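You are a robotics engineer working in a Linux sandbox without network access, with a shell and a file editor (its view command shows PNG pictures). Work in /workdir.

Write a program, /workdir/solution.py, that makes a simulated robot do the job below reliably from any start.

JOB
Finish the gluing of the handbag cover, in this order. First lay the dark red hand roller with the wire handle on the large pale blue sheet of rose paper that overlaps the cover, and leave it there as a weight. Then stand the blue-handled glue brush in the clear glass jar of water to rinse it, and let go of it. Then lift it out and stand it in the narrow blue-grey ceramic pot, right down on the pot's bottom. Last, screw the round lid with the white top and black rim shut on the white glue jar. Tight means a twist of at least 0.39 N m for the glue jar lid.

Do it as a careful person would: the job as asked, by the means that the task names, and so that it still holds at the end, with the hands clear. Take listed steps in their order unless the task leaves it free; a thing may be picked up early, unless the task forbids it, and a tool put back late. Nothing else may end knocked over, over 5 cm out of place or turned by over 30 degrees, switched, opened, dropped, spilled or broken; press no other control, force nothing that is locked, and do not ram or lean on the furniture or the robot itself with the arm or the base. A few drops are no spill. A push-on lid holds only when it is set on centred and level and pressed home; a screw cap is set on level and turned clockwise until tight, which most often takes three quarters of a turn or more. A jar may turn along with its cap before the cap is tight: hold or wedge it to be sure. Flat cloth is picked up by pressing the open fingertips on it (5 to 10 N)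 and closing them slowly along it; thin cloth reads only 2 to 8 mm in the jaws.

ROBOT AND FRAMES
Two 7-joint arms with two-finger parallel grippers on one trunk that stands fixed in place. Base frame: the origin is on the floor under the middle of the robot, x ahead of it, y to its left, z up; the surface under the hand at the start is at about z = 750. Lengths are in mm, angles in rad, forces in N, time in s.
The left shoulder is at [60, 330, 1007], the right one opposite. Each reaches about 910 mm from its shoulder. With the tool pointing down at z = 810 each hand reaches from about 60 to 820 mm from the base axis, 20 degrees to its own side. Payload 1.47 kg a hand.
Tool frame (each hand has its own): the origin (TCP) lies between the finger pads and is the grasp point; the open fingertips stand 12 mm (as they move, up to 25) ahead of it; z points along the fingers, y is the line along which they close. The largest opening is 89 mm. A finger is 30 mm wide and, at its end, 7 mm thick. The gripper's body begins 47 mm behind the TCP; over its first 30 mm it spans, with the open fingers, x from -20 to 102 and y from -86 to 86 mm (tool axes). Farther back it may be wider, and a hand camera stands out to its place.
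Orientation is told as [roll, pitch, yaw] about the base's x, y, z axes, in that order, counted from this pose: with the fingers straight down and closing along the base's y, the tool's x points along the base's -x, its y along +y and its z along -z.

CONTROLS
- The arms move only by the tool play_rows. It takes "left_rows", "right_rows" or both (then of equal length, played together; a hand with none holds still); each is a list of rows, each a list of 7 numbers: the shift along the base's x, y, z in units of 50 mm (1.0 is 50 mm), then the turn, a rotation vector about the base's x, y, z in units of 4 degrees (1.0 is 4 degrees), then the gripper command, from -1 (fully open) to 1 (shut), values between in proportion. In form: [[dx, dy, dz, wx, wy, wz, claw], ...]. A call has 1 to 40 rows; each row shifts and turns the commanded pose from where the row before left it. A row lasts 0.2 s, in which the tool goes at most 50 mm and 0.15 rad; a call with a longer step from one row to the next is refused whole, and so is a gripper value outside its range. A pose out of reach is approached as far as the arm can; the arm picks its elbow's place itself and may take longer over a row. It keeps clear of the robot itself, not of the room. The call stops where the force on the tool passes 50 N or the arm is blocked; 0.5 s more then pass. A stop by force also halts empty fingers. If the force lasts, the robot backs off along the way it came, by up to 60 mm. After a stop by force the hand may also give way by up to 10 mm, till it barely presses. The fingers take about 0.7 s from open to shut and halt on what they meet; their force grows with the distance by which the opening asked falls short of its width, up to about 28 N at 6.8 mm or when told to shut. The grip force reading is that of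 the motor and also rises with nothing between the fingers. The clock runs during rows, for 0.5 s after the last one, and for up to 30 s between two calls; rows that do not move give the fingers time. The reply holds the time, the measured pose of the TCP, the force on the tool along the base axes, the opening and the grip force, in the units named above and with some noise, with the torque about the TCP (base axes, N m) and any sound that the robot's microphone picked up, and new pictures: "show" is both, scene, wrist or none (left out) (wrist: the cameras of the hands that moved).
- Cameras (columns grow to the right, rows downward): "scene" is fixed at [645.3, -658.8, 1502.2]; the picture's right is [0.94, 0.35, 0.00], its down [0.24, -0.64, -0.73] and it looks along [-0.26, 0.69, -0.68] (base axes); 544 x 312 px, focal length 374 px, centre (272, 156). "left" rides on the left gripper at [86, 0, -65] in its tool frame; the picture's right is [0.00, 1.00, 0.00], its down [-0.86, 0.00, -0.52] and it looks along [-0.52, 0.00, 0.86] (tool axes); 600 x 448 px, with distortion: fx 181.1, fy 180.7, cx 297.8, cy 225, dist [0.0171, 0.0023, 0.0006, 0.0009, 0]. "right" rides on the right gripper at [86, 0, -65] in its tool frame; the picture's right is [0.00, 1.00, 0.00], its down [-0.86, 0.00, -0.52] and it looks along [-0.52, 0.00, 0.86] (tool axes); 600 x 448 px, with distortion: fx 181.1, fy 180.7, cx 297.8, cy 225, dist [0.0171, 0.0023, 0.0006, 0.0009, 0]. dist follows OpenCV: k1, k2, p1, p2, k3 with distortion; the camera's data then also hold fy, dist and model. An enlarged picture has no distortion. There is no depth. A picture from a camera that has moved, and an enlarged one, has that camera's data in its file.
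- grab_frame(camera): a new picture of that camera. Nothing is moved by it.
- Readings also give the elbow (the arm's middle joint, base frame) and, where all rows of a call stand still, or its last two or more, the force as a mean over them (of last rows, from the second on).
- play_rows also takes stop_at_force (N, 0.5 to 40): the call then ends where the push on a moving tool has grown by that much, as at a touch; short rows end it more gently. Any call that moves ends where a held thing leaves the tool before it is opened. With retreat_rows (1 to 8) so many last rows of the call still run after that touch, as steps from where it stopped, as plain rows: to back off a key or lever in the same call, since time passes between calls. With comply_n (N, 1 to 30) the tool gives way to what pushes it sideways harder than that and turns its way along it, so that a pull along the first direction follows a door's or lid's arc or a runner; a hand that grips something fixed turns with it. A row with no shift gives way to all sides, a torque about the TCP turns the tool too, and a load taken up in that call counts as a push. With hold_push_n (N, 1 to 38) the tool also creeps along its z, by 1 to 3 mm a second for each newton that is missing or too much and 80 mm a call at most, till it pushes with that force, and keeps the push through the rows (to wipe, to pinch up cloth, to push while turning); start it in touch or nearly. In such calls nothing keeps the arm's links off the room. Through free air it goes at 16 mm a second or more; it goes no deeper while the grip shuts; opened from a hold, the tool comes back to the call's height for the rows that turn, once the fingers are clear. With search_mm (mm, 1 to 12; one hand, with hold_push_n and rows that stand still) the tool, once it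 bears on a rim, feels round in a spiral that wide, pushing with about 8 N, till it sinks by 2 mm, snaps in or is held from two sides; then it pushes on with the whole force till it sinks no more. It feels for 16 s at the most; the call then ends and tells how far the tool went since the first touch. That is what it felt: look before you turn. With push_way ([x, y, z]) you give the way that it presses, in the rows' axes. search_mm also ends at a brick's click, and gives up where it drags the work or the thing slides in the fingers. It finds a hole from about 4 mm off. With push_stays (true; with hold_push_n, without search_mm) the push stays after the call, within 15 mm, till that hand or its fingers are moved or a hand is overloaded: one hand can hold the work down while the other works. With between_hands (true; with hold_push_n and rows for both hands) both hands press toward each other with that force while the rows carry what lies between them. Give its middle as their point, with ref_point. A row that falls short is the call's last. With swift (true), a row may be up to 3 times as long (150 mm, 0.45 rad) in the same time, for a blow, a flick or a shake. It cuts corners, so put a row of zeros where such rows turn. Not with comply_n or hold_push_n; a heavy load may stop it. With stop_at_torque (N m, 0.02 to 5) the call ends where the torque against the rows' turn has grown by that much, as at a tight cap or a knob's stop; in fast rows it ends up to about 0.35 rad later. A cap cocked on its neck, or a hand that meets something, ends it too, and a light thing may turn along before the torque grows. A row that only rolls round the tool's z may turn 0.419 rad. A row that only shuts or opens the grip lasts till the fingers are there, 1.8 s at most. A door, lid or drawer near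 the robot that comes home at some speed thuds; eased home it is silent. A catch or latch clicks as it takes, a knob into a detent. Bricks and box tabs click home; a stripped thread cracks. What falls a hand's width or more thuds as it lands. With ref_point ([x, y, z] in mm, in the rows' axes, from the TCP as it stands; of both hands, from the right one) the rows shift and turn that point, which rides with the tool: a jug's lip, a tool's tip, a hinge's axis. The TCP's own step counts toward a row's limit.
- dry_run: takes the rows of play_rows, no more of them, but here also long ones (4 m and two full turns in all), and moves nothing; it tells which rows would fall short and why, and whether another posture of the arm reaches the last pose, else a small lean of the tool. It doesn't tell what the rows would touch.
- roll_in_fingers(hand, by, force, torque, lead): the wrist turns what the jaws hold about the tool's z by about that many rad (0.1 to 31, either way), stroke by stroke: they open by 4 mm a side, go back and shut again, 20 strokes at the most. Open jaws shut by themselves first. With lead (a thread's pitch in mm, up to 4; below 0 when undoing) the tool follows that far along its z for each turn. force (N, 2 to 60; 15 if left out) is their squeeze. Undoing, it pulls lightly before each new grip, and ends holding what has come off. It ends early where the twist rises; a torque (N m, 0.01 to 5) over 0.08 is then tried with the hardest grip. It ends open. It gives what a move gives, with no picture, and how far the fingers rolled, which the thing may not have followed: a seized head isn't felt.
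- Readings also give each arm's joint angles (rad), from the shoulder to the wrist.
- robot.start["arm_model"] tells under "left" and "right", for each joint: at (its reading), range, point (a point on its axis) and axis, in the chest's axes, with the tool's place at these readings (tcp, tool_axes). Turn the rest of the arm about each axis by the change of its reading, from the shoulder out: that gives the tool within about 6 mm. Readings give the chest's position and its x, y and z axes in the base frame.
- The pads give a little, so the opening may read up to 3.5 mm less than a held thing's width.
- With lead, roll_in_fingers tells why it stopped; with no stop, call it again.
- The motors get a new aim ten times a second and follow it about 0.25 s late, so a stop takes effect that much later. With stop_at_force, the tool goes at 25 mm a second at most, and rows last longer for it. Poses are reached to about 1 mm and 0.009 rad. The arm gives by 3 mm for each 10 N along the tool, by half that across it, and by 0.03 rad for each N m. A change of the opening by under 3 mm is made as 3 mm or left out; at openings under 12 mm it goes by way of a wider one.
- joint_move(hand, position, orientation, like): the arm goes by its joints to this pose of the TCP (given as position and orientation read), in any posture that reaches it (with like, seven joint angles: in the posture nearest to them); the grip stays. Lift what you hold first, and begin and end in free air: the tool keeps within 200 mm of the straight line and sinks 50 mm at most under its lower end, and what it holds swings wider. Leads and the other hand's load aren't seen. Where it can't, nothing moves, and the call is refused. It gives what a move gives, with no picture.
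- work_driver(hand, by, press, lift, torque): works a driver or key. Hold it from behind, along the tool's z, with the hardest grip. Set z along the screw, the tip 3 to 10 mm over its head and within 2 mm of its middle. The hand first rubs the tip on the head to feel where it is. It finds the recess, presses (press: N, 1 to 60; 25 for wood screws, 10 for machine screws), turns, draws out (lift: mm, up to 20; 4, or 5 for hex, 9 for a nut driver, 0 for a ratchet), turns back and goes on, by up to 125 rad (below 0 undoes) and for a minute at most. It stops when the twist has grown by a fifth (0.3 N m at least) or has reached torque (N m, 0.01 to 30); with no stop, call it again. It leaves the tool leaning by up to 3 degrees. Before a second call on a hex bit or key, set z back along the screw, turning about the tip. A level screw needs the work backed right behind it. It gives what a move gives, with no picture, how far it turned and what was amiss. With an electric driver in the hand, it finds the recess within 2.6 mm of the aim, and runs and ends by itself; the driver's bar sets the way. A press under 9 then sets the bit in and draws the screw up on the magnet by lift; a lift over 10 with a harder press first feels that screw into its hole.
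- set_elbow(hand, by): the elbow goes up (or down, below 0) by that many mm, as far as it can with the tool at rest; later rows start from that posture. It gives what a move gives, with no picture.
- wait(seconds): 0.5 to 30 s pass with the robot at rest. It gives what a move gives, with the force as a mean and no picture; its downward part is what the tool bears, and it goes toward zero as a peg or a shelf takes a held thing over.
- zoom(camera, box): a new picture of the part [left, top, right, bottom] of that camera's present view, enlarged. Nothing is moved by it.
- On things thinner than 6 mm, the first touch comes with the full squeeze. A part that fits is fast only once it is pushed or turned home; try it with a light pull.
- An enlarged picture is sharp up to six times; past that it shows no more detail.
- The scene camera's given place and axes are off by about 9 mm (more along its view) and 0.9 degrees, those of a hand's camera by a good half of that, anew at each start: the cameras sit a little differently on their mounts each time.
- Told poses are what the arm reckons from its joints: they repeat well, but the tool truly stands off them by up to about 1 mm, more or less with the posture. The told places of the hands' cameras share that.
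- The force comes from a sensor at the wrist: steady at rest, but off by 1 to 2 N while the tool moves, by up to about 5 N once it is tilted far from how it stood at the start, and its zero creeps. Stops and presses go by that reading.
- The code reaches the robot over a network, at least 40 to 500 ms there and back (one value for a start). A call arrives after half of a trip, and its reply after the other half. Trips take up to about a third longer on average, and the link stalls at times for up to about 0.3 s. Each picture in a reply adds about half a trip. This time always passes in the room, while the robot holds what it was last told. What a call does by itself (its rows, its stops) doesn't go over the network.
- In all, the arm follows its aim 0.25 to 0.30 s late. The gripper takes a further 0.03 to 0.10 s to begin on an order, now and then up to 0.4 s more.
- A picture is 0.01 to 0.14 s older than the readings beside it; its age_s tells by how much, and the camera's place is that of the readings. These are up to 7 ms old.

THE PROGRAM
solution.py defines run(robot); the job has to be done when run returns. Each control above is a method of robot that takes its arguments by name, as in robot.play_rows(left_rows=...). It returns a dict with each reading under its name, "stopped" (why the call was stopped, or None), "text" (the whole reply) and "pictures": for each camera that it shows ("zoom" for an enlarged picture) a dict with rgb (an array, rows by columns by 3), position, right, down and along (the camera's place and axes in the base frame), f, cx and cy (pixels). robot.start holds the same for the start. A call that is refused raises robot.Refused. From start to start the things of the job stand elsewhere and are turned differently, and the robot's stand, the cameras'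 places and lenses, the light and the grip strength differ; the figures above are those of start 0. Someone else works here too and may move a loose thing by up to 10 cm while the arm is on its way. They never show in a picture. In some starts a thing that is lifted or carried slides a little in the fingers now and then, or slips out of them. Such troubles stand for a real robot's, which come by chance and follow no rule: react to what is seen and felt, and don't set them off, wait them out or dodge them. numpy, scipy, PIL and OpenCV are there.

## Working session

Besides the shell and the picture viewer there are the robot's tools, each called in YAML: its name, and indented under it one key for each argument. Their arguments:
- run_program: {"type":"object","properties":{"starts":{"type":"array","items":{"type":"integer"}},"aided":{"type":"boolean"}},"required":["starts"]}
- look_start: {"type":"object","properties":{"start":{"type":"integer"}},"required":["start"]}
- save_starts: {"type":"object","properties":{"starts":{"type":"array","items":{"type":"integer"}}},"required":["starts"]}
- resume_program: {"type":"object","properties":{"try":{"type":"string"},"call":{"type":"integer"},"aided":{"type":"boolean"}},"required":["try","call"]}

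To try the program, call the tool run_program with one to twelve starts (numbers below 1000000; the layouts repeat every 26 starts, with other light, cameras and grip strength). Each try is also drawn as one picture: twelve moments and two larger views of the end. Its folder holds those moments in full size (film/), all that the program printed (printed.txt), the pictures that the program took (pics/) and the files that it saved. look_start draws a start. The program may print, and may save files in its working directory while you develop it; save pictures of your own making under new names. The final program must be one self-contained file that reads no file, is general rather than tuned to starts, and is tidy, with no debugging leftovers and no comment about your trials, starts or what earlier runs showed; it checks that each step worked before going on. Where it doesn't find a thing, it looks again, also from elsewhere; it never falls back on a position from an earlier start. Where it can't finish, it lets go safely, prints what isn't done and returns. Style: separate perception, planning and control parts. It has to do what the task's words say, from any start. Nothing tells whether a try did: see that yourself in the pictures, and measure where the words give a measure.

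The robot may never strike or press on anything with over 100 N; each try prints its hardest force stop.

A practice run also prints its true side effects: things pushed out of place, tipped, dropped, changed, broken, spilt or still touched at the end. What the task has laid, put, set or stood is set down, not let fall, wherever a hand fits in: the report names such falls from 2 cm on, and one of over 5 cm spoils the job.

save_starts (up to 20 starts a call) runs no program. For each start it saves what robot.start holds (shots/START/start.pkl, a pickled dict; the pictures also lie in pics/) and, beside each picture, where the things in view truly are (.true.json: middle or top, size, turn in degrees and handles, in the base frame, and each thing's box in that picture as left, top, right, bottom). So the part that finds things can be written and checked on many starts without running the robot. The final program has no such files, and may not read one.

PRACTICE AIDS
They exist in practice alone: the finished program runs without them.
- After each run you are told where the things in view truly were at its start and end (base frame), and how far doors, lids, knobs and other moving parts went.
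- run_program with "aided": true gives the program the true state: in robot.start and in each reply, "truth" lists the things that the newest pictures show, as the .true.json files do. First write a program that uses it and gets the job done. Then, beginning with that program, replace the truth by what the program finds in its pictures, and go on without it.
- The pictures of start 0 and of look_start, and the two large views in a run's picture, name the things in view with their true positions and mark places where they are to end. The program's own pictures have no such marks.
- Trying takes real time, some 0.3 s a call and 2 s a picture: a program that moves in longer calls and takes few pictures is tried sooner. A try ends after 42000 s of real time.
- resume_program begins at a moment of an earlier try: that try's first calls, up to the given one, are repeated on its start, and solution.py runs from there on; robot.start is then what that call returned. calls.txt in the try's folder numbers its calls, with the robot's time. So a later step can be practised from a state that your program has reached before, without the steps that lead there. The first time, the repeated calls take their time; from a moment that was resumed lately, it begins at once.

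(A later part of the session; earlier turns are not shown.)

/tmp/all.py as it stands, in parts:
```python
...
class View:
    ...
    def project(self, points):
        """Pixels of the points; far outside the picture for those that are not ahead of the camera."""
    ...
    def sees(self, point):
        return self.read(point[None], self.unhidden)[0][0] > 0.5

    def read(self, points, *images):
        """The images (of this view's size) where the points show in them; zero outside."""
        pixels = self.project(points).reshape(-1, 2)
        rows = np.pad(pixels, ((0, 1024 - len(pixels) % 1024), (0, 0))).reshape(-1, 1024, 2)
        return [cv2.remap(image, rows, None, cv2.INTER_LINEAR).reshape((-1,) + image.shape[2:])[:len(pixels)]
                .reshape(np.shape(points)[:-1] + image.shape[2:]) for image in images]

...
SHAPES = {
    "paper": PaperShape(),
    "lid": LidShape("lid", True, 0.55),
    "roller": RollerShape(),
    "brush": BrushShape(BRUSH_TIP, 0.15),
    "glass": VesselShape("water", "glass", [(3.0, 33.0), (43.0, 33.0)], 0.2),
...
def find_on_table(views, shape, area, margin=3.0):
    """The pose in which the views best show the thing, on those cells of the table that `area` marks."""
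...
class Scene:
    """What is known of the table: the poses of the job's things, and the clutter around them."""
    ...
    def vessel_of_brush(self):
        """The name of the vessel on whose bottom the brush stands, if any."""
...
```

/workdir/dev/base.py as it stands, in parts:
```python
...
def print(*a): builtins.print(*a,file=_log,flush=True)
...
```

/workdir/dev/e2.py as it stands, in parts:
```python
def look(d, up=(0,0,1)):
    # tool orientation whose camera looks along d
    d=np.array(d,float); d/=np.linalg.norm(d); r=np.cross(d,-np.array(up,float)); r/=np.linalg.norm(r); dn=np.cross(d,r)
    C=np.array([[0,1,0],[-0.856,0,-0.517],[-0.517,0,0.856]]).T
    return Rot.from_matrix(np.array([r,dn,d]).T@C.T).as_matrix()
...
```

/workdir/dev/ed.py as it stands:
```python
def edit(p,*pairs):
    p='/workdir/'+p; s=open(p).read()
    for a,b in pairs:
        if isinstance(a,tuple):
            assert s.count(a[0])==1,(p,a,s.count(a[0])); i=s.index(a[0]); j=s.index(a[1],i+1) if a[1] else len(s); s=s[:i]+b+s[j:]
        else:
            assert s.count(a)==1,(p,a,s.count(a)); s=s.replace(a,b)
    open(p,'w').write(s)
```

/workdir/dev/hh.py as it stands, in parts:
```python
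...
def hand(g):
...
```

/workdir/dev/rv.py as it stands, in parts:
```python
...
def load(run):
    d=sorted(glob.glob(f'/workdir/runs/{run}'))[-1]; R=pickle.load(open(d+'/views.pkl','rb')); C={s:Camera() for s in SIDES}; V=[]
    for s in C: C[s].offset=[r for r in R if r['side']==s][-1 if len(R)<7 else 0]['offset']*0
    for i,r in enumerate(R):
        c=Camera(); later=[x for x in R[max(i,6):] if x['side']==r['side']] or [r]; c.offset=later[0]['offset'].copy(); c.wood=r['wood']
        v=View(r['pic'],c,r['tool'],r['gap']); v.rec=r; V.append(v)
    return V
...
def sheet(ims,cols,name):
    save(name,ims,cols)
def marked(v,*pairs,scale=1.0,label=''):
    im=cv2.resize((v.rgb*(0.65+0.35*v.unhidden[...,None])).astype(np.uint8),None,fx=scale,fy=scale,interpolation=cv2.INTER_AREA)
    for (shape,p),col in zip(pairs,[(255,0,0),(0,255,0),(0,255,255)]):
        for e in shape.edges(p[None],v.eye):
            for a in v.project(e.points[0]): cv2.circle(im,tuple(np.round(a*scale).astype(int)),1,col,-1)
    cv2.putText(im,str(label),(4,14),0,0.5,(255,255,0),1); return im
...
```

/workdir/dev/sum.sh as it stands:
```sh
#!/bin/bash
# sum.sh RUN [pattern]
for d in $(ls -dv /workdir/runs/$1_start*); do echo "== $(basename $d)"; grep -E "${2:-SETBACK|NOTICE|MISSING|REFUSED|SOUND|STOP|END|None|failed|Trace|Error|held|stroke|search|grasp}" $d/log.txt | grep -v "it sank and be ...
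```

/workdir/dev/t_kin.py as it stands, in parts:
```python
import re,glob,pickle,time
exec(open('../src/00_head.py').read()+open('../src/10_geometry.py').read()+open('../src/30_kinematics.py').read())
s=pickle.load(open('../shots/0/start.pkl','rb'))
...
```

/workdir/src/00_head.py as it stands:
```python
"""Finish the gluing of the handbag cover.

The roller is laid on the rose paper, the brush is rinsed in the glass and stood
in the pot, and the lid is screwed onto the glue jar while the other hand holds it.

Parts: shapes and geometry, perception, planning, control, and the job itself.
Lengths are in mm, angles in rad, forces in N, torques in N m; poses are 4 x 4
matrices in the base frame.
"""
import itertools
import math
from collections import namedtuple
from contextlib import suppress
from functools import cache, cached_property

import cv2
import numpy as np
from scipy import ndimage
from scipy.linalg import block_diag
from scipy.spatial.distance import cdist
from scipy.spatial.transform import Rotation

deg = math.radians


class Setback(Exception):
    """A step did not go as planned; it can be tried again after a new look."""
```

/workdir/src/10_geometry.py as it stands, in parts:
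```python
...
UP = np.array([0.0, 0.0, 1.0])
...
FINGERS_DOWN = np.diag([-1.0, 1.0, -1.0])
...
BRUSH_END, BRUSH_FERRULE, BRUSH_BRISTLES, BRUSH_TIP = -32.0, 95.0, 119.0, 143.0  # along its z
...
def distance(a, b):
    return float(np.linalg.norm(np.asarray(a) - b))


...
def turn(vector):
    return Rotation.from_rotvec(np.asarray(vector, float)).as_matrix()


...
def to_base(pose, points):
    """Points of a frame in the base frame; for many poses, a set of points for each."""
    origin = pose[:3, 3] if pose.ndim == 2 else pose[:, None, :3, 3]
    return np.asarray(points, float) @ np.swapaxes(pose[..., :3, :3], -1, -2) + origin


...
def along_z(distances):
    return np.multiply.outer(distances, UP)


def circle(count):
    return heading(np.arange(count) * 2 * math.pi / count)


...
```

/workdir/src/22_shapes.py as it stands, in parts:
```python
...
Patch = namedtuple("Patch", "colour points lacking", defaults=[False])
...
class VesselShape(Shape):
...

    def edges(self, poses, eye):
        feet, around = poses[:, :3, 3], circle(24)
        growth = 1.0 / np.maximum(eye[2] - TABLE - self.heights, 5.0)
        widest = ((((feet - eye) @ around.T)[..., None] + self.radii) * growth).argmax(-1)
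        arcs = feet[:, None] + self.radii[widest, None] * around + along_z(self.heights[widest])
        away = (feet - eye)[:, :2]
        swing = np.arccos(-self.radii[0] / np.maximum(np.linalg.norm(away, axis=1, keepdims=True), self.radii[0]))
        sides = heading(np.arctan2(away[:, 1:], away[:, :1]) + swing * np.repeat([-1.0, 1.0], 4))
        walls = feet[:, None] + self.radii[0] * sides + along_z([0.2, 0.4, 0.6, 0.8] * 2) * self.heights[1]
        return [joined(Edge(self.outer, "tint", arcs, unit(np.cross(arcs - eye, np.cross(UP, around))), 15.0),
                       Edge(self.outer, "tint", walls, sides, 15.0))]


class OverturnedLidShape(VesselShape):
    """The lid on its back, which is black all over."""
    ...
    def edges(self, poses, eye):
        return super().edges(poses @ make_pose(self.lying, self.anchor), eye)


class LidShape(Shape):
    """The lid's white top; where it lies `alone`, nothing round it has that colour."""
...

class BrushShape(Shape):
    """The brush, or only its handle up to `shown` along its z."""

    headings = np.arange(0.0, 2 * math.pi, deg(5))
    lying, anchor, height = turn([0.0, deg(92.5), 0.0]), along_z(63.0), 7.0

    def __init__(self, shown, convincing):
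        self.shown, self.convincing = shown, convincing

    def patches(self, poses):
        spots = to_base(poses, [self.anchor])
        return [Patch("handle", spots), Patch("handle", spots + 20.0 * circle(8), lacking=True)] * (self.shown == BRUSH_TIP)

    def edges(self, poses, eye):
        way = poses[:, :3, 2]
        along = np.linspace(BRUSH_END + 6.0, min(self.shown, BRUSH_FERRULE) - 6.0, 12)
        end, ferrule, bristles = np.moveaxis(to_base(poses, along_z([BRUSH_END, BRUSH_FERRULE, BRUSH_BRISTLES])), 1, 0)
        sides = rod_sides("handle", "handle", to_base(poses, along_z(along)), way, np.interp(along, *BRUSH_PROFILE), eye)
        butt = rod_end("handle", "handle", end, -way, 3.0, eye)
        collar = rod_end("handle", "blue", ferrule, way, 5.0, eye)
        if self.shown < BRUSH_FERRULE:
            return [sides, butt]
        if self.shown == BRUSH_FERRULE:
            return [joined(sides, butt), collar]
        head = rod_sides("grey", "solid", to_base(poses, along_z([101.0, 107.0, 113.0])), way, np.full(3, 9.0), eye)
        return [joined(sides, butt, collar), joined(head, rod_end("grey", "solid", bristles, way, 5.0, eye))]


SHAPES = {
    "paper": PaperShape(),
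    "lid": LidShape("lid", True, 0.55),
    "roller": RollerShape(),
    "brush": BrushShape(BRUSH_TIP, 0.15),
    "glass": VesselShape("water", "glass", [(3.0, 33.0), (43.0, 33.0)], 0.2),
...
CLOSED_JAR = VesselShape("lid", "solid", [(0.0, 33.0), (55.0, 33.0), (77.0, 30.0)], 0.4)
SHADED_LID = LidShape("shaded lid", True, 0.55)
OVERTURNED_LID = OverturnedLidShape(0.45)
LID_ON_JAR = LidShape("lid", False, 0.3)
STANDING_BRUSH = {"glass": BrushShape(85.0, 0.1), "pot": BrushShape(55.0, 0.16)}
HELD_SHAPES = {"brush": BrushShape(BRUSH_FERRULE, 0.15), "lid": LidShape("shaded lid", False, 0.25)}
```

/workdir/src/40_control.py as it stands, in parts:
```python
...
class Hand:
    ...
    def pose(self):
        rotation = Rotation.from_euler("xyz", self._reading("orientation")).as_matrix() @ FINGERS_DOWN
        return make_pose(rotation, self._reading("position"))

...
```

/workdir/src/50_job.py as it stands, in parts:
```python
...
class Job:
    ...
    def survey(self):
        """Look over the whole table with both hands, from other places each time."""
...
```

run_program:
  starts: [2600,3902,5203,6505,7806,9109]

```text
start 2600: the program ran to its end; ended at 531 s after 246 calls; force stops 0; side effects: none; picture: runs/022_start2600/film.png
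truly, at the start (base frame, mm): brayer middle [547.0, -90.0, 753.0], turned -78.0 degrees; rose paper middle [568.0, 147.0, 751.0], its own corners [[452.0, 203.0, 750.0], [477.0, 57.0, 750.0], [684.0, 92.0, 750.0], [659.0, 238.0, 751.0]], 100% lying open; glue brush middle [270.0, -97.0, 757.0], turned 0.0 degrees; rinse jar top [269.0, 191.0, 755.0], turned -121.0 degrees; brush pot top [287.0, -335.0, 755.0], turned -2.0 degrees; glue jar middle [394.0, -85.0, 787.0], turned -64.0 degrees; rinsing jar middle [269.0, 191.0, 797.0], turned -121.0 degrees; handbag cover middle [591.0, 175.0, 750.0], turned -80.0 degrees; handbag cover spine middle [580.0, 238.0, 751.0], turned to -0.4 degrees (shut 90.0, open 0.0); brush pot middle [287.0, -335.0, 792.0], turned -2.0 degrees; bone folder middle [485.0, -284.0, 753.0], turned -76.0 degrees; handbag cover back panel middle [569.0, 297.0, 757.0], turned to -7.8 degrees (shut 90.0, open 0.0); ink dauber middle [580.0, -240.0, 783.0], turned -90.0 degrees; brayer roller middle [597.0, -79.0, 761.0], turned to 0.0 degrees (shut 0.0, open 360.0); rubber stamp middle [590.0, -325.0, 763.0], turned -78.0 degrees; pencil middle [657.0, -65.0, 754.0], turned -62.0 degrees
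truly, at the end (base frame, mm): brayer middle [554.0, 144.0, 754.0], turned -80.0 degrees; rose paper middle [569.0, 148.0, 751.0], its own corners [[453.0, 203.0, 750.0], [477.0, 57.0, 750.0], [684.0, 92.0, 750.0], [660.0, 238.0, 751.0]], 100% lying open; glue brush middle [342.0, -65.0, 757.0], turned -154.0 degrees; rinse jar top [269.0, 191.0, 755.0], turned -121.0 degrees; brush pot top [287.0, -335.0, 755.0], turned -2.0 degrees; glue jar middle [394.0, -85.0, 787.0], turned -64.0 degrees; brush pot middle [287.0, -335.0, 792.0], turned -2.0 degrees
truly, parts that move: handbag cover spine turns from 90 (shut) to 0 (open) degrees: -0.4 at the start, -0.4 to 0 on the way, -0 at the end; handbag cover back panel turns from 90 (shut) to 0 (open) degrees: -7.8 at the start, -8.3 to -7.8 on the way, -8.3 at the end; brayer roller turns from 0 (shut) to 360 (open) degrees: 0 at the start, -54.4 to 0 on the way, -49.8 at the end; handbag cover top strip turns from 90 (shut) to 0 (open) degrees: 97.9 at the start, 97.9 to 97.9 on the way, 97.9 at the end; handbag cover flap turns from 90 (shut) to 0 (open) degrees: 90.4 at the start, 90.4 to 90.4 on the way, 90.4 at the end
Setback: the roller has slipped out of the fingers.
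Setback: the brush has slipped out of the fingers.
Setback: the brush has slipped out of the fingers.
Setback: there is no free way to take the brush.
Setback: there is no free way to take the brush.
Setback: there is no free way to take the brush.
Setback: there is no free way to take the brush.
Setback: there is no free way to take the brush.
Not done: stand the brush in the pot; screw the lid tight on the glue jar; check that everything is still in place.

start 3902: the program ran to its end; ended at 524 s after 248 calls; force stops 0; side effects: glue brush is still touched; picture: runs/022_start3902/film.png
truly, at the start (base frame, mm): brayer middle [547.0, -90.0, 753.0], turned -78.0 degrees; rose paper middle [568.0, 147.0, 751.0], its own corners [[452.0, 203.0, 750.0], [477.0, 57.0, 750.0], [684.0, 92.0, 750.0], [659.0, 238.0, 751.0]], 100% lying open; glue brush middle [270.0, -97.0, 757.0], turned 0.0 degrees; rinse jar top [391.0, 223.0, 755.0], turned -143.0 degrees; brush pot top [211.0, -258.0, 755.0], turned -22.0 degrees; glue jar middle [381.0, -100.0, 787.0], turned -10.0 degrees; rinsing jar middle [391.0, 223.0, 797.0], turned -143.0 degrees; handbag cover middle [591.0, 175.0, 750.0], turned -80.0 degrees; bone folder middle [485.0, -284.0, 753.0], turned -76.0 degrees; handbag cover spine middle [580.0, 238.0, 751.0], turned to -0.4 degrees (shut 90.0, open 0.0); brush pot middle [211.0, -258.0, 792.0], turned -22.0 degrees; ink dauber middle [580.0, -240.0, 783.0], turned -90.0 degrees; brayer roller middle [597.0, -79.0, 761.0], turned to 0.0 degrees (shut 0.0, open 360.0); handbag cover back panel middle [569.0, 297.0, 757.0], turned to -7.8 degrees (shut 90.0, open 0.0); rubber stamp middle [590.0, -325.0, 763.0], turned -78.0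 degrees; pencil middle [657.0, -65.0, 754.0], turned -62.0 degrees
truly, at the end (base frame, mm): brayer middle [553.0, 143.0, 754.0], turned -79.0 degrees; rose paper middle [568.0, 147.0, 751.0], its own corners [[452.0, 202.0, 750.0], [477.0, 56.0, 750.0], [684.0, 92.0, 750.0], [659.0, 238.0, 751.0]], 100% lying open; glue brush middle [140.0, -80.0, 750.0], turned -108.0 degrees; rinse jar top [391.0, 223.0, 755.0], turned -144.0 degrees; brush pot top [211.0, -258.0, 755.0], turned -22.0 degrees; glue jar middle [381.0, -100.0, 787.0], turned -10.0 degrees; brush pot middle [211.0, -258.0, 792.0], turned -22.0 degrees
truly, parts that move: handbag cover spine turns from 90 (shut) to 0 (open) degrees: -0.4 at the start, -0.4 to -0.4 on the way, -0.4 at the end; brayer roller turns from 0 (shut) to 360 (open) degrees: 0 at the start, -64.8 to 0 on the way, -63.6 at the end; handbag cover back panel turns from 90 (shut) to 0 (open) degrees: -7.8 at the start, -7.8 to -7.8 on the way, -7.8 at the end; handbag cover top strip turns from 90 (shut) to 0 (open) degrees: 97.9 at the start, 97.9 to 97.9 on the way, 97.9 at the end; handbag cover flap turns from 90 (shut) to 0 (open) degrees: 90.3 at the start, 90.3 to 90.3 on the way, 90.3 at the end
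Setback: the roller has slipped out of the fingers.
Setback: the brush has slipped out of the fingers.
Setback: the brush has slipped out of the fingers.
Setback: the brush is not to be seen.
Setback: the brush is not to be seen.
Setback: the brush is not to be seen.
Setback: the brush is not to be seen.
Setback: the brush is not to be seen.
Not done: stand the brush in the pot; screw the lid tight on the glue jar; check that everything is still in place.

start 5203: the program ran to its end; ended at 902 s after 406 calls; force stops 0; side effects: none; picture: runs/022_start5203/film.png
truly, at the start (base frame, mm): brayer middle [547.0, -90.0, 753.0], turned -78.0 degrees; rose paper middle [568.0, 147.0, 751.0], its own corners [[452.0, 203.0, 750.0], [477.0, 57.0, 750.0], [684.0, 92.0, 750.0], [659.0, 238.0, 751.0]], 100% lying open; glue brush middle [270.0, -97.0, 757.0], turned 0.0 degrees; rinse jar top [271.0, 174.0, 755.0], turned -177.0 degrees; brush pot top [340.0, -358.0, 755.0], turned -130.0 degrees; glue jar middle [351.0, 12.0, 787.0], turned -149.0 degrees; brush pot middle [340.0, -358.0, 792.0], turned -130.0 degrees; handbag cover middle [591.0, 175.0, 750.0], turned -80.0 degrees; handbag cover spine middle [580.0, 238.0, 751.0], turned to -0.4 degrees (shut 90.0, open 0.0); bone folder middle [485.0, -284.0, 753.0], turned -76.0 degrees; rinsing jar middle [271.0, 174.0, 797.0], turned -177.0 degrees; handbag cover back panel middle [569.0, 297.0, 757.0], turned to -7.8 degrees (shut 90.0, open 0.0); ink dauber middle [580.0, -240.0, 783.0], turned -90.0 degrees; rubber stamp middle [590.0, -325.0, 763.0], turned -78.0 degrees; brayer roller middle [597.0, -79.0, 761.0], turned to 0.0 degrees (shut 0.0, open 360.0); eraser middle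 [545.0, -405.0, 756.0], turned -20.0 degrees
truly, at the end (base frame, mm): brayer middle [553.0, 145.0, 754.0], turned -79.0 degrees; rose paper middle [568.0, 147.0, 751.0], its own corners [[452.0, 203.0, 750.0], [477.0, 57.0, 750.0], [684.0, 92.0, 750.0], [659.0, 238.0, 751.0]], 100% lying open; glue brush middle [342.0, -374.0, 840.0], turned 5.0 degrees; rinse jar top [271.0, 174.0, 755.0], turned -177.0 degrees; brush pot top [340.0, -358.0, 755.0], turned -130.0 degrees; glue jar middle [350.0, 8.0, 787.0], turned -156.0 degrees; brush pot middle [340.0, -358.0, 792.0], turned -130.0 degrees
truly, parts that move: handbag cover spine turns from 90 (shut) to 0 (open) degrees: -0.4 at the start, -0.4 to -0.4 on the way, -0.4 at the end; handbag cover back panel turns from 90 (shut) to 0 (open) degrees: -7.8 at the start, -7.8 to -7.8 on the way, -7.8 at the end; brayer roller turns from 0 (shut) to 360 (open) degrees: 0 at the start, -60.9 to 0 on the way, -55 at the end; handbag cover top strip turns from 90 (shut) to 0 (open) degrees: 97.9 at the start, 97.9 to 97.9 on the way, 97.9 at the end; handbag cover flap turns from 90 (shut) to 0 (open) degrees: 90.3 at the start, 90.3 to 90.3 on the way, 90.3 at the end; green card leaf turns from 180 (shut) to 0 (open) degrees: 158 at the start, 158 to 158 on the way, 158 at the end
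Setback: the roller has slipped out of the fingers.
Setback: the brush has slipped out of the fingers.
Setback: the brush has slipped out of the fingers.
Setback: the lid has slipped out of the fingers.
The job is done.

start 6505: the program ran to its end; ended at 524 s after 248 calls; force stops 0; side effects: none; picture: runs/022_start6505/film.png
truly, at the start (base frame, mm): brayer middle [597.0, 10.0, 753.0], turned -78.0 degrees; rose paper middle [618.0, 247.0, 751.0], its own corners [[502.0, 303.0, 750.0], [527.0, 157.0, 750.0], [734.0, 192.0, 750.0], [709.0, 338.0, 751.0]], 100% lying open; glue brush middle [320.0, 3.0, 757.0], turned 0.0 degrees; rinse jar top [378.0, 300.0, 755.0], turned 6.0 degrees; brush pot top [342.0, -288.0, 755.0], turned 111.0 degrees; glue jar middle [319.0, -175.0, 787.0], turned 9.0 degrees; brush pot middle [342.0, -288.0, 792.0], turned 111.0 degrees; rinsing jar middle [378.0, 300.0, 797.0], turned 6.0 degrees; bone folder middle [535.0, -184.0, 753.0], turned -76.0 degrees; ink dauber middle [630.0, -140.0, 783.0], turned -90.0 degrees; rubber stamp middle [640.0, -225.0, 763.0], turned -78.0 degrees; eraser middle [595.0, -305.0, 756.0], turned -20.0 degrees
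truly, at the end (base frame, mm): brayer middle [602.0, 243.0, 754.0], turned -79.0 degrees; rose paper middle [619.0, 247.0, 751.0], its own corners [[503.0, 302.0, 750.0], [528.0, 156.0, 750.0], [735.0, 192.0, 750.0], [709.0, 338.0, 751.0]], 100% lying open; glue brush middle [292.0, 290.0, 758.0], turned 132.0 degrees; rinse jar top [378.0, 300.0, 755.0], turned 7.0 degrees; brush pot top [342.0, -288.0, 755.0], turned 111.0 degrees; glue jar middle [319.0, -175.0, 787.0], turned 9.0 degrees; rinsing jar middle [378.0, 300.0, 797.0], turned 7.0 degrees; brush pot middle [342.0, -288.0, 792.0], turned 111.0 degrees
truly, parts that move: brayer roller turns from 0 (shut) to 360 (open) degrees: 0 at the start, -84.3 to 0 on the way, -84.2 at the end; handbag cover spine turns from 90 (shut) to 0 (open) degrees: -0.4 at the start, -0.4 to -0.4 on the way, -0.4 at the end; handbag cover back panel turns from 90 (shut) to 0 (open) degrees: -7.8 at the start, -7.8 to -7.8 on the way, -7.8 at the end; green card leaf turns from 180 (shut) to 0 (open) degrees: 158 at the start, 158 to 158 on the way, 158 at the end; handbag cover flap turns from 90 (shut) to 0 (open) degrees: 90.3 at the start, 90.3 to 90.3 on the way, 90.3 at the end; handbag cover top strip turns from 90 (shut) to 0 (open) degrees: 97.9 at the start, 97.9 to 97.9 on the way, 97.9 at the end
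Setback: the roller has slipped out of the fingers.
Setback: the brush has slipped out of the fingers.
Setback: the brush has slipped out of the fingers.
Setback: the brush is not to be seen.
Setback: the brush is not to be seen.
Setback: the brush is not to be seen.
Setback: the brush is not to be seen.
Setback: the brush is not to be seen.
Not done: stand the brush in the pot; screw the lid tight on the glue jar; check that everything is still in place.

start 7806: the program ran to its end; ended at 748 s after 359 calls; force stops 0; side effects: none; picture: runs/022_start7806/film.png
truly, at the start (base frame, mm): brayer middle [647.0, -40.0, 753.0], turned -78.0 degrees; rose paper middle [668.0, 197.0, 751.0], its own corners [[552.0, 253.0, 750.0], [577.0, 107.0, 750.0], [784.0, 142.0, 750.0], [759.0, 288.0, 751.0]], 100% lying open; glue brush middle [370.0, -47.0, 757.0], turned 0.0 degrees; rinse jar top [375.0, 269.0, 755.0], turned 128.0 degrees; brush pot top [494.0, -360.0, 755.0], turned -95.0 degrees; glue jar middle [359.0, -245.0, 787.0], turned 144.0 degrees; brush pot middle [494.0, -360.0, 792.0], turned -95.0 degrees; eraser middle [645.0, -355.0, 756.0], turned -20.0 degrees; card tag middle [615.0, -435.0, 750.0], turned -84.0 degrees; bone folder middle [585.0, -234.0, 753.0], turned -76.0 degrees; rubber stamp middle [690.0, -275.0, 763.0], turned -78.0 degrees; rinsing jar middle [375.0, 269.0, 797.0], turned 128.0 degrees; ink dauber middle [680.0, -190.0, 783.0], turned -90.0 degrees; card tag middle [620.0, -515.0, 750.0], turned -94.0 degrees; rubber stamp middle [755.0, -295.0, 763.0], turned -98.0 degrees; green card leaf middle [760.0, -472.0, 764.0], turned to 158.0 degrees (shut 180.0, open 0.0)
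truly, at the end (base frame, mm): brayer middle [653.0, 194.0, 754.0], turned -78.0 degrees; rose paper middle [668.0, 197.0, 751.0], its own corners [[552.0, 252.0, 750.0], [577.0, 106.0, 750.0], [784.0, 142.0, 750.0], [759.0, 288.0, 751.0]], 100% lying open; glue brush middle [503.0, -373.0, 839.0], turned -150.0 degrees; rinse jar top [375.0, 269.0, 755.0], turned 128.0 degrees; brush pot top [494.0, -360.0, 755.0], turned -95.0 degrees; glue jar middle [358.0, -246.0, 787.0], turned 144.0 degrees; glue jar lid middle [358.0, -246.0, 820.0], turned -65.0 degrees; brush pot middle [494.0, -360.0, 792.0], turned -95.0 degrees; rinsing jar middle [375.0, 269.0, 797.0], turned 128.0 degrees
truly, parts that move: green card leaf turns from 180 (shut) to 0 (open) degrees: 158 at the start, 158 to 158 on the way, 158 at the end; handbag cover spine turns from 90 (shut) to 0 (open) degrees: -0.4 at the start, -0.4 to -0.4 on the way, -0.4 at the end; brayer roller turns from 0 (shut) to 360 (open) degrees: 0 at the start, -45.3 to 0 on the way, -40 at the end; handbag cover back panel turns from 90 (shut) to 0 (open) degrees: -7.8 at the start, -7.8 to -7.8 on the way, -7.8 at the end; handbag cover top strip turns from 90 (shut) to 0 (open) degrees: 97.9 at the start, 97.9 to 97.9 on the way, 97.9 at the end; handbag cover flap turns from 90 (shut) to 0 (open) degrees: 90.3 at the start, 90.3 to 90.3 on the way, 90.3 at the end
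Setback: the roller has slipped out of the fingers.
Setback: the brush has slipped out of the fingers.
Setback: the brush has slipped out of the fingers.
Setback: the lid has slipped out of the fingers.
The job is done.

start 9109: the program ran to its end; ended at 641 s after 278 calls; force stops 0; side effects: none; picture: runs/022_start9109/film.png
truly, at the start (base frame, mm): brayer middle [647.0, -40.0, 753.0], turned -78.0 degrees; rose paper middle [668.0, 197.0, 751.0], its own corners [[552.0, 253.0, 750.0], [577.0, 107.0, 750.0], [784.0, 142.0, 750.0], [759.0, 288.0, 751.0]], 100% lying open; glue brush middle [370.0, -47.0, 757.0], turned 0.0 degrees; rinse jar top [515.0, 358.0, 755.0], turned 65.0 degrees; brush pot top [506.0, -378.0, 755.0], turned 76.0 degrees; glue jar middle [502.0, -247.0, 787.0], turned -121.0 degrees; brush pot middle [506.0, -378.0, 792.0], turned 76.0 degrees; bone folder middle [585.0, -234.0, 753.0], turned -76.0 degrees; ink dauber middle [680.0, -190.0, 783.0], turned -90.0 degrees; rubber stamp middle [690.0, -275.0, 763.0], turned -78.0 degrees; eraser middle [645.0, -355.0, 756.0], turned -20.0 degrees; rinsing jar middle [515.0, 358.0, 797.0], turned 65.0 degrees; card tag middle [615.0, -435.0, 750.0], turned -84.0 degrees; brayer roller middle [697.0, -29.0, 761.0], turned to 0.0 degrees (shut 0.0, open 360.0); rubber stamp middle [755.0, -295.0, 763.0], turned -98.0 degrees; glue jar lid middle [760.0, -114.0, 756.0], turned -90.0 degrees
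truly, at the end (base frame, mm): brayer middle [651.0, 202.0, 754.0], turned -79.0 degrees; rose paper middle [666.0, 205.0, 751.0], its own corners [[549.0, 258.0, 750.0], [577.0, 113.0, 750.0], [783.0, 152.0, 750.0], [755.0, 297.0, 751.0]], 100% lying open; glue brush middle [515.0, 276.0, 838.0], turned 165.0 degrees; rinse jar top [515.0, 358.0, 755.0], turned 65.0 degrees; brush pot top [506.0, -378.0, 755.0], turned 76.0 degrees; glue jar middle [502.0, -247.0, 787.0], turned -121.0 degrees; brush pot middle [506.0, -378.0, 792.0], turned 76.0 degrees; rinsing jar middle [515.0, 358.0, 797.0], turned 65.0 degrees
truly, parts that move: brayer roller turns from 0 (shut) to 360 (open) degrees: 0 at the start, -91.2 to 0 on the way, -86.8 at the end; handbag cover spine turns from 90 (shut) to 0 (open) degrees: -0.4 at the start, -0.4 to -0.3 on the way, -0.3 at the end; handbag cover back panel turns from 90 (shut) to 0 (open) degrees: -7.8 at the start, -7.8 to -7.8 on the way, -7.8 at the end; handbag cover top strip turns from 90 (shut) to 0 (open) degrees: 97.9 at the start, 97.9 to 97.9 on the way, 97.9 at the end; green card leaf turns from 180 (shut) to 0 (open) degrees: 158 at the start, 158 to 158 on the way, 158 at the end; handbag cover flap turns from 90 (shut) to 0 (open) degrees: 90.3 at the start, 90.3 to 90.3 on the way, 90.3 at the end
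Setback: the roller has slipped out of the fingers.
Setback: the brush has slipped out of the fingers.
Setback: the brush has slipped out of the fingers.
Setback: the brush is not where it was.
Setback: the brush is not to be seen.
Setback: the brush is not to be seen.
Setback: the brush is not where it was.
Setback: there is no free way to take the brush.
Not done: stand the brush in the pot; screw the lid tight on the glue jar; check that everything is still in place.
```

```bash
cd /workdir; dev/sum.sh 022 "FAKE|SETBACK|NOTICE|REFUSED|STOP|ELBOW|Trace|Error" 110
```

```text
== 022_start2600
61 FAKE slip roller 14 16 [601.7 133.2 811.4] az147/179.8
62 SETBACK the roller has slipped out of the fingers call 27
194 FAKE slip brush 7 34 [ 268.9 -153.   915.5] az90/87.5
195 SETBACK the brush has slipped out of the fingers call 88
343 FAKE slip brush 9 27 [ 279.4   33.9 1030.4] az-169/1.5
345 SETBACK the brush has slipped out of the fingers call 162
380 SETBACK there is no free way to take the brush call 180
416 SETBACK there is no free way to take the brush call 196
452 SETBACK there is no free way to take the brush call 212
486 SETBACK there is no free way to take the brush call 228
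522 SETBACK there is no free way to take the brush call 244
== 022_start3902
60 FAKE slip roller 9 16 [599.3  36.9 808.3] az10/179.9
62 SETBACK the roller has slipped out of the fingers call 27
194 FAKE slip brush 15 31 [325.7 -15.5 939.5] az131/60.8
196 SETBACK the brush has slipped out of the fingers call 88
343 FAKE slip brush 26 39 [ 260.5 -101.7 1028.6] az-7/3.9
345 SETBACK the brush has slipped out of the fingers call 160
376 SETBACK the brush is not to be seen call 182
412 SETBACK the brush is not to be seen call 198
446 SETBACK the brush is not to be seen call 214
480 SETBACK the brush is not to be seen call 230
516 SETBACK the brush is not to be seen call 246
== 022_start5203
67 FAKE slip roller 5 16 [598.1 -41.1 805.5] az101/179.9
69 SETBACK the roller has slipped out of the fingers call 27
223 FAKE slip brush 26 34 [294.3  81.2 994.4] az168/37.3
225 SETBACK the brush has slipped out of the fingers call 88
391 FAKE slip brush 15 27 [ 312.9 -122.8 1029.1] az153/3.0
393 SETBACK the brush has slipped out of the fingers call 160
580 FAKE slip lid 11 26 [ 537.3 -125.   834.4] az101/179.8
582 SETBACK the lid has slipped out of the fingers call 242
== 022_start6505
60 FAKE slip roller 7 16 [648.2  97.9 806.4] az-92/179.7
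61 SETBACK the roller has slipped out of the fingers call 27
192 FAKE slip brush 9 37 [326.5 -18.9 909.4] az103/80.7
194 SETBACK the brush has slipped out of the fingers call 88
340 FAKE slip brush 7 33 [ 374.8  200.7 1030.4] az-171/0.9
341 SETBACK the brush has slipped out of the fingers call 160
376 SETBACK the brush is not to be seen call 182
414 SETBACK the brush is not to be seen call 198
449 SETBACK the brush is not to be seen call 214
482 SETBACK the brush is not to be seen call 230
517 SETBACK the brush is not to be seen call 246
== 022_start7806
62 FAKE slip roller 2 16 [697.  -26.8 786.3] az11/179.9
64 SETBACK the roller has slipped out of the fingers call 27
204 FAKE slip brush 42 43 [ 365.9  300.7 1011. ] az-80/17.0
206 SETBACK the brush has slipped out of the fingers call 89
341 FAKE slip brush 26 33 [ 481.1 -240.  1029.3] az161/4.5
343 SETBACK the brush has slipped out of the fingers call 163
500 FAKE slip lid 9 29 [ 697.3 -146.   889.1] az-6/179.6
502 SETBACK the lid has slipped out of the fingers call 240
== 022_start9109
65 FAKE slip roller 9 15 [699.5 107.  795.5] az-170/179.9
66 SETBACK the roller has slipped out of the fingers call 27
212 FAKE slip brush 26 34 [490.6 207.3 994.3] az125/37.5
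214 SETBACK the brush has slipped out of the fingers call 88
401 FAKE slip brush 6 39 [ 514.9  274.4 1031.1] az112/0.5
402 SETBACK the brush has slipped out of the fingers call 170
454 SETBACK the brush is not where it was call 196
496 SETBACK the brush is not to be seen call 218
536 SETBACK the brush is not to be seen call 234
586 SETBACK the brush is not where it was call 258
628 SETBACK there is no free way to take the brush call 276
```

```bash
cd /workdir/dev; cat > /tmp/a.py <<'EOF'
import sys,re; sys.path.insert(0,'/workdir/dev')
from rv import *
ims=[]
for run,c in (('022_start2600',(342,-65,757)),('022_start6505',(292,290,758)),('022_start9109',(515,276,838))):
    V=load(run); idx=[int(m) for m in re.findall(r'survey v (\d+)',open(f'/workdir/runs/{run}/log.txt').read())]; a=idx[-1]; c=np.array(c,float)
    W=V[a:a+6]; S=Scene(); S.survey(W); f=find_on_table(W,SHAPES['brush'],S.area); print(run,idx,f.merit,f.pose[:3,3].round(),f.pose[:3,2].round(2))
    W=sorted([v for v in W if v.sees(c)],key=lambda v:distance(v.eye,c))[:3]
    for v in W:
        im=np.pad(marked(v,(SHAPES['brush'],f.pose),scale=2),((400,400),(400,400),(0,0))); x,y=np.round(v.project(c)*2).astype(int)+400; ims.append(im[y-140:y+140,x-170:x+170])
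    ims+=[ims[-1]*0]*(3-len(W))
sheet(ims,3,'rv')
EOF
OMP_NUM_THREADS=1 python /tmp/a.py 2>&1 | tail -5; grep -E "survey|TAKE|review brush" ../runs/022_start9109/log.txt | tail -12 | sed 's/paper.*roller/../' | cut -c1-150
```

```text
022_start2600 [0, 8, 18, 26, 45, 57, 63, 69, 75, 81] 1.5512073732183005 [ 369. -115.  760.] [-0.4  0.9 -0. ]
022_start6505 [0, 8, 18, 26, 43, 55, 65, 71, 77, 83] 0.7595549492789904 [248. 343. 760.] [ 0.7 -0.7 -0. ]
022_start9109 [0, 8, 18, 26, 47, 59, 70, 80, 86, 97] 0.3127955022117323 [632. 288. 760.] [ 1.   0.2 -0. ]
440 survey v 59 .. 3.7[701. 213. 750.] brush 1.2[ 532. -373.  900.] lid 1.8[ 759. -113.  750.] 
440 TAKE brush right [ 527.6 -366.7  909.5] az-55/41.0 cost 0.7 call 188 (1s)
454  review brush v [65, 67] moved None m0.01  [ 531.6 -374.5  900.5] az-178/6.9
454  review brush v [69] moved None m0.02  [ 531.7 -372.   900.5] az-178/6.9
496 survey v 70 .. 4.1[701. 213. 750.] lid 1.8[ 759. -113.  750.] MISSING
496  review brush v [77, 79] moved None m0.01  [ 531.8 -372.7  900.5] az-178/6.9
536 survey v 80 .. 3.8[701. 213. 750.] lid 1.8[ 759. -113.  750.] MISSING
572 survey v 86 .. 3.6[701. 213. 750.] brush 1.1[ 532. -373.  901.] lid 1.8[ 759. -113.  750.] 
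572 TAKE brush right [ 527.6 -366.4  909.7] az-55/41.0 cost 0.7 call 250 (1s)
586  review brush v [92, 94] moved None m0.01  [ 531.5 -374.6  900.6] az-179/6.7
586  review brush v [96] moved None m0.02  [ 531.2 -371.2  900.6] az-179/6.7
628 survey v 97 .. 4.0[701. 213. 750.] brush 3.9[515. 275. 894.] lid 1.8[ 759. -113.  750.] 
```

View /workdir/v/rv.png

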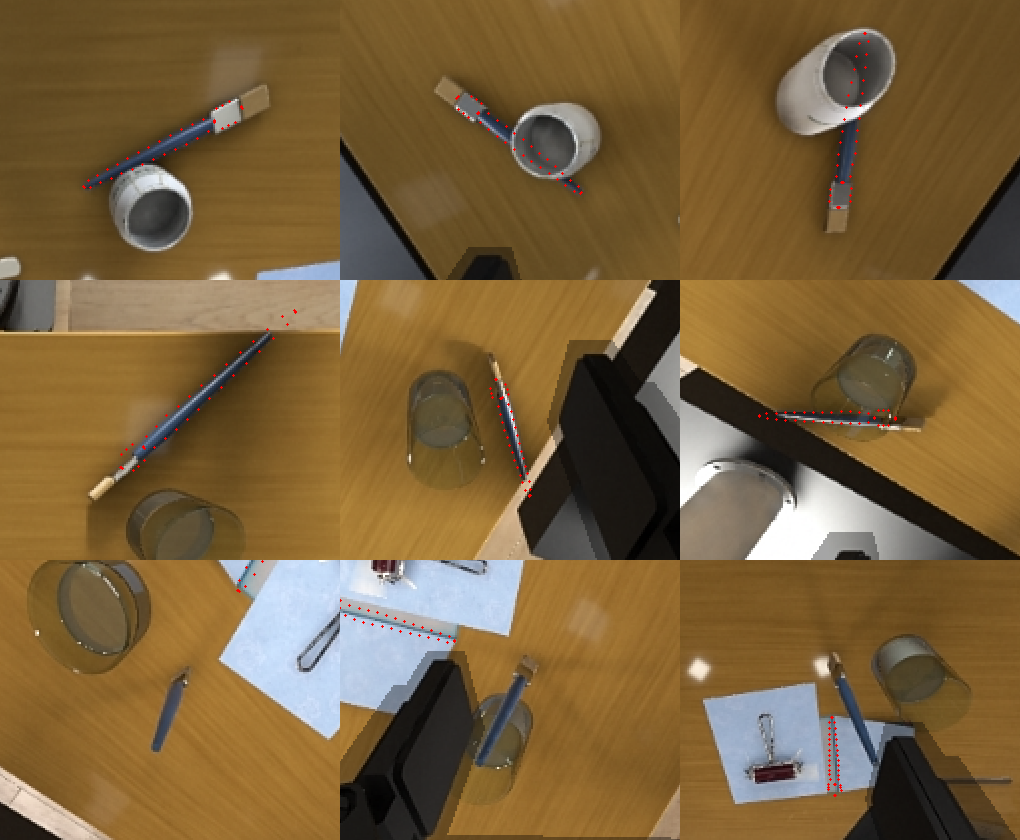

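```bash
cd /workdir; cat > /tmp/e.py <<'EOF'
import sys; sys.path.insert(0,'/workdir/dev')
from ed import edit
edit('src/00_head.py',
('''after a new look."""
''','''after a new look."""


class HemmedIn(Setback):
    """No free way was found for a hand."""
'''))
edit('src/22_shapes.py',
(('class BrushShape(Shape):','    def edges(self, poses, eye):\n        way ='),'''class BrushShape(Shape):
    """The brush, or only its handle up to `shown` along its z; `head` is half the width of its flat ferrule."""

    headings = np.arange(0.0, 2 * math.pi, deg(5))
    lying, anchor, height = turn([0.0, deg(92.5), 0.0]), along_z(63.0), 7.0

    def __init__(self, shown, convincing, head=9.0):
        self.shown, self.convincing, self.head = shown, convincing, head

    def patches(self, poses):
        spots = to_base(poses, [self.anchor])
        return [Patch("handle", spots), Patch("handle", spots + 20.0 * circle(8), lacking=True)] * (self.shown == BRUSH_TIP)

'''),
('np.full(3, 9.0), eye)','np.full(3, self.head), eye)'),
('''SHAPES = {
    "paper"''','''class UprightBrushShape(BrushShape):
    """The brush standing on its bristles on the table."""

    headings = [0.0]
    lying, anchor, height = FINGERS_DOWN, along_z(BRUSH_TIP), 0.0

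    def patches(self, poses):
        return [Patch("handle", to_base(poses, along_z([40.0, 55.0, 70.0, 85.0])))]


SHAPES = {
    "paper"'''),
('''SHADED_LID = LidShape("shaded lid", True, 0.55)
OVERTURNED_LID = OverturnedLidShape(0.45)
''','''SHADED_LID = LidShape("shaded lid", True, 0.55)
OVERTURNED_LID = OverturnedLidShape(0.45)
BRUSH_ON_EDGE = BrushShape(BRUSH_TIP, 0.15, head=3.5)
UPRIGHT_BRUSH = UprightBrushShape(BRUSH_FERRULE, 0.15)
FALLEN_SHAPES = {"lid": [OVERTURNED_LID], "brush": [BRUSH_ON_EDGE, UPRIGHT_BRUSH]}
'''))
EOF
python /tmp/e.py; cd dev; cat > /tmp/a.py <<'EOF'
import sys,re; sys.path.insert(0,'/workdir/dev')
from rv import *
import multiprocessing as mp
def one(run):
    V=load(run); idx=[int(m) for m in re.findall(r'survey v (\d+)',open(f'/workdir/runs/{run}/log.txt').read())]; out=[]
    for a in (idx[3:7] if '022' in run else [idx[0],idx[2]]):
        W=V[a:a+6]; S=Scene(); S.survey(W); r=f"{run} {a}: scene {S.poses['brush'][:3,3].round() if 'brush' in S.poses else None} {S.vessel_of_brush()}"
        for sh in (SHAPES['brush'],BRUSH_ON_EDGE,UPRIGHT_BRUSH):
            f=find_on_table(W,sh,S.area); r+=f" | {f.merit:.2f} {to_base(f.pose,55*UP)[:2].round()}"
        out.append(r)
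    return out
with mp.Pool(2) as P:
    for o in P.map(one,['022_start6505','022_start9109','022_start2600','022_start3902','020_start410000','020_start710329'],1): print('\n'.join(o))
EOF
OMP_NUM_THREADS=1 python /tmp/a.py 2>&1 | tail -24
```

```text
022_start6505 26: scene [329. -31. 760.] None | 2.34 [305.  19.] | 1.05 [315.  -2.] | 0.08 [ 881. -372.]
022_start6505 43: scene [416. 326. 879.] glass | 0.21 [792.  -8.] | 0.19 [801. -12.] | 0.82 [381. 299.]
022_start6505 55: scene None None | 0.66 [276. 311.] | 0.71 [305. 277.] | 0.07 [560. 335.]
022_start6505 65: scene None None | 0.78 [284. 303.] | 0.71 [300. 284.] | 0.06 [741.  27.]
022_start9109 26: scene [542. 169. 760.] None | 1.82 [554. 116.] | 1.64 [553. 116.] | 0.06 [ 525. -377.]
022_start9109 47: scene [550. 327. 884.] glass | 0.50 [686. 297.] | 0.28 [683. 297.] | 0.07 [648. 215.]
022_start9109 59: scene [ 533. -373.  901.] pot | 0.14 [661. 293.] | 0.21 [630. 198.] | 2.03 [516. 277.]
022_start9109 70: scene None None | 0.30 [688. 296.] | 0.17 [605. 272.] | 3.19 [514. 275.]
022_start2600 26: scene [ 293. -176.  760.] None | 2.61 [ 300. -122.] | 0.93 [ 297. -146.] | 0.12 [ 272. -317.]
022_start2600 45: scene [309. 216. 878.] glass | 0.21 [762. -40.] | 0.23 [ 738. -108.] | 0.27 [277. 199.]
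022_start2600 57: scene [ 368. -115.  760.] None | 1.55 [344. -65.] | 0.45 [344. -65.] | 0.11 [681. 327.]
022_start2600 63: scene [ 368. -115.  760.] None | 1.60 [345. -65.] | 0.49 [354. -86.] | 0.10 [684. 321.]
022_start3902 26: scene [434. -25. 760.] None | 2.47 [390.   8.] | 0.89 [409.  -7.] | 0.07 [703. -99.]
022_start3902 43: scene [432. 242. 881.] glass | 0.20 [ 738. -109.] | 0.27 [ 738. -109.] | 0.15 [397. 233.]
022_start3902 55: scene None None | 0.21 [554. 144.] | 0.29 [ 736. -106.] | 0.12 [696. -59.]
022_start3902 65: scene None None | 0.17 [ 734. -104.] | 0.26 [535. 140.] | 0.10 [703. -99.]
020_start410000 0: scene [ 370. -102.  760.] None | 2.11 [370. -47.] | 1.03 [370. -71.] | 0.09 [797. -53.]
020_start410000 27: scene [368. 312. 878.] glass | 0.30 [840. -53.] | 0.32 [632. 191.] | 0.24 [370. 284.]
020_start710329 0: scene [ 369. -102.  760.] None | 1.71 [370. -47.] | 1.16 [370. -70.] | 0.07 [ 517. -387.]
020_start710329 29: scene [549. 328. 879.] glass | 0.29 [643. 192.] | 0.29 [643. 192.] | 0.53 [519. 357.]
```

```bash
cd /workdir; cat > /tmp/e.py <<'EOF'
import sys; sys.path.insert(0,'/workdir/dev')
from ed import edit
edit('src/22_shapes.py',
('''along its z; `head` is half the width of its flat ferrule."""''','''along its z; where it lies `alone`, nothing blue is beside it."""'''),
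('''    def __init__(self, shown, convincing, head=9.0):
        self.shown, self.convincing, self.head = shown, convincing, head
''','''    def __init__(self, shown, alone, convincing):
        self.shown, self.alone, self.convincing = shown, alone, convincing
'''),
('''lacking=True)] * (self.shown == BRUSH_TIP)''','''lacking=True)] if self.alone else []'''),
('np.full(3, self.head), eye)','np.full(3, 9.0), eye)'),
('BrushShape(BRUSH_TIP, 0.15),','BrushShape(BRUSH_TIP, True, 0.15),'),
('BrushShape(BRUSH_TIP, 0.15, head=3.5)','BrushShape(BRUSH_FERRULE, True, 0.15)'),
('UprightBrushShape(BRUSH_FERRULE, 0.15)','UprightBrushShape(BRUSH_FERRULE, False, 0.15)'),
('BrushShape(85.0, 0.1)','BrushShape(85.0, False, 0.1)'),('BrushShape(55.0, 0.16)','BrushShape(55.0, False, 0.16)'),
('"brush": BrushShape(BRUSH_FERRULE, 0.15)','"brush": BrushShape(BRUSH_FERRULE, False, 0.15)'))
EOF
python /tmp/e.py; cd dev; OMP_NUM_THREADS=1 python /tmp/a.py 2>&1 | tail -24
```

```text
022_start6505 26: scene [329. -31. 760.] None | 2.34 [305.  19.] | 1.74 [305.  18.] | 0.08 [ 881. -372.]
022_start6505 43: scene [416. 326. 879.] glass | 0.21 [792.  -8.] | 0.61 [596. 339.] | 0.82 [381. 299.]
022_start6505 55: scene None None | 0.66 [276. 311.] | 1.03 [289. 296.] | 0.07 [560. 335.]
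022_start6505 65: scene None None | 0.78 [284. 303.] | 0.84 [291. 295.] | 0.06 [741.  27.]
022_start9109 26: scene [542. 169. 760.] None | 1.82 [554. 116.] | 2.19 [549. 137.] | 0.06 [ 525. -377.]
022_start9109 47: scene [550. 327. 884.] glass | 0.50 [686. 297.] | 0.99 [703. 302.] | 0.07 [648. 215.]
022_start9109 59: scene [ 533. -373.  901.] pot | 0.14 [661. 293.] | 0.87 [643. 290.] | 2.03 [516. 277.]
022_start9109 70: scene None None | 0.30 [688. 296.] | 0.68 [644. 289.] | 3.19 [514. 275.]
022_start2600 26: scene [ 293. -176.  760.] None | 2.61 [ 300. -122.] | 2.23 [ 300. -123.] | 0.12 [ 272. -317.]
022_start2600 45: scene [309. 216. 878.] glass | 0.21 [762. -40.] | 0.59 [545. 242.] | 0.27 [277. 199.]
022_start2600 57: scene [ 368. -115.  760.] None | 1.55 [344. -65.] | 1.16 [345. -66.] | 0.11 [681. 327.]
022_start2600 63: scene [ 368. -115.  760.] None | 1.60 [345. -65.] | 1.27 [345. -66.] | 0.10 [684. 321.]
022_start3902 26: scene [434. -25. 760.] None | 2.47 [390.   8.] | 1.91 [392.   6.] | 0.07 [703. -99.]
022_start3902 43: scene [432. 242. 881.] glass | 0.20 [ 738. -109.] | 0.63 [544. 241.] | 0.15 [397. 233.]
022_start3902 55: scene None None | 0.21 [554. 144.] | 0.70 [544. 241.] | 0.12 [696. -59.]
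022_start3902 65: scene None None | 0.17 [ 734. -104.] | 0.62 [544. 241.] | 0.10 [703. -99.]
020_start410000 0: scene [ 370. -102.  760.] None | 2.11 [370. -47.] | 1.56 [370. -49.] | 0.09 [797. -53.]
020_start410000 27: scene [368. 312. 878.] glass | 0.30 [840. -53.] | 0.79 [643. 290.] | 0.24 [370. 284.]
020_start710329 0: scene [ 369. -102.  760.] None | 1.71 [370. -47.] | 1.22 [370. -48.] | 0.07 [ 517. -387.]
020_start710329 29: scene [549. 328. 879.] glass | 0.29 [643. 192.] | 0.66 [637. 192.] | 0.53 [519. 357.]
```

```bash
cd /workdir; cat > /tmp/e.py <<'EOF'
import sys; sys.path.insert(0,'/workdir/dev')
from ed import edit
edit('src/22_shapes.py',
('''along its z; where it lies `alone`, nothing blue is beside it."""''','''along its z; where it lies, the colour `absent` is not beside it."""'''),
('''    def __init__(self, shown, alone, convincing):
        self.shown, self.alone, self.convincing = shown, alone, convincing
''','''    def __init__(self, shown, convincing, absent=None):
        self.shown, self.convincing, self.absent = shown, convincing, absent
'''),
('''Patch("handle", spots + 20.0 * circle(8), lacking=True)] if self.alone else []''','''Patch(self.absent, spots + 20.0 * circle(8), lacking=True)] if self.absent else []'''),
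('BrushShape(BRUSH_TIP, True, 0.15),','BrushShape(BRUSH_TIP, 0.15, "handle"),'),
('BrushShape(BRUSH_FERRULE, True, 0.15)','BrushShape(BRUSH_FERRULE, 0.1, "not wood")'),
('UprightBrushShape(BRUSH_FERRULE, False, 0.15)','UprightBrushShape(BRUSH_FERRULE, 0.15)'),
('BrushShape(85.0, False, 0.1)','BrushShape(85.0, 0.1)'),('BrushShape(55.0, False, 0.16)','BrushShape(55.0, 0.16)'),
('"brush": BrushShape(BRUSH_FERRULE, False, 0.15)','"brush": BrushShape(BRUSH_FERRULE, 0.15)'))
EOF
python /tmp/e.py; cd dev; OMP_NUM_THREADS=1 python /tmp/a.py 2>&1 | tail -24 | cut -d'|' -f1,3
```

```text
022_start6505 26: scene [329. -31. 760.] None | 1.39 [305.  18.] 
022_start6505 43: scene [416. 326. 879.] glass | 0.22 [809.  65.] 
022_start6505 55: scene None None | 1.27 [289. 296.] 
022_start6505 65: scene None None | 0.82 [284. 303.] 
022_start9109 26: scene [542. 169. 760.] None | 2.17 [549. 137.] 
022_start9109 47: scene [550. 327. 884.] glass | 0.20 [860.  14.] 
022_start9109 59: scene [ 533. -373.  901.] pot | 0.14 [ 533. -447.] 
022_start9109 70: scene None None | 0.16 [859.  15.] 
022_start2600 26: scene [ 293. -176.  760.] None | 2.79 [ 300. -123.] 
022_start2600 45: scene [309. 216. 878.] glass | 0.18 [772. -70.] 
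022_start2600 57: scene [ 368. -115.  760.] None | 0.91 [345. -66.] 
022_start2600 63: scene [ 368. -115.  760.] None | 0.95 [345. -66.] 
022_start3902 26: scene [434. -25. 760.] None | 2.52 [392.   6.] 
022_start3902 43: scene [432. 242. 881.] glass | 0.17 [755. -29.] 
022_start3902 55: scene None None | 0.19 [761. -36.] 
022_start3902 65: scene None None | 0.23 [759. -32.] 
020_start410000 0: scene [ 370. -102.  760.] None | 2.14 [370. -49.] 
020_start410000 27: scene [368. 312. 878.] glass | 0.21 [400. 429.] 
020_start710329 0: scene [ 369. -102.  760.] None | 1.64 [370. -48.] 
020_start710329 29: scene [549. 328. 879.] glass | 0.30 [543. 320.] 
```

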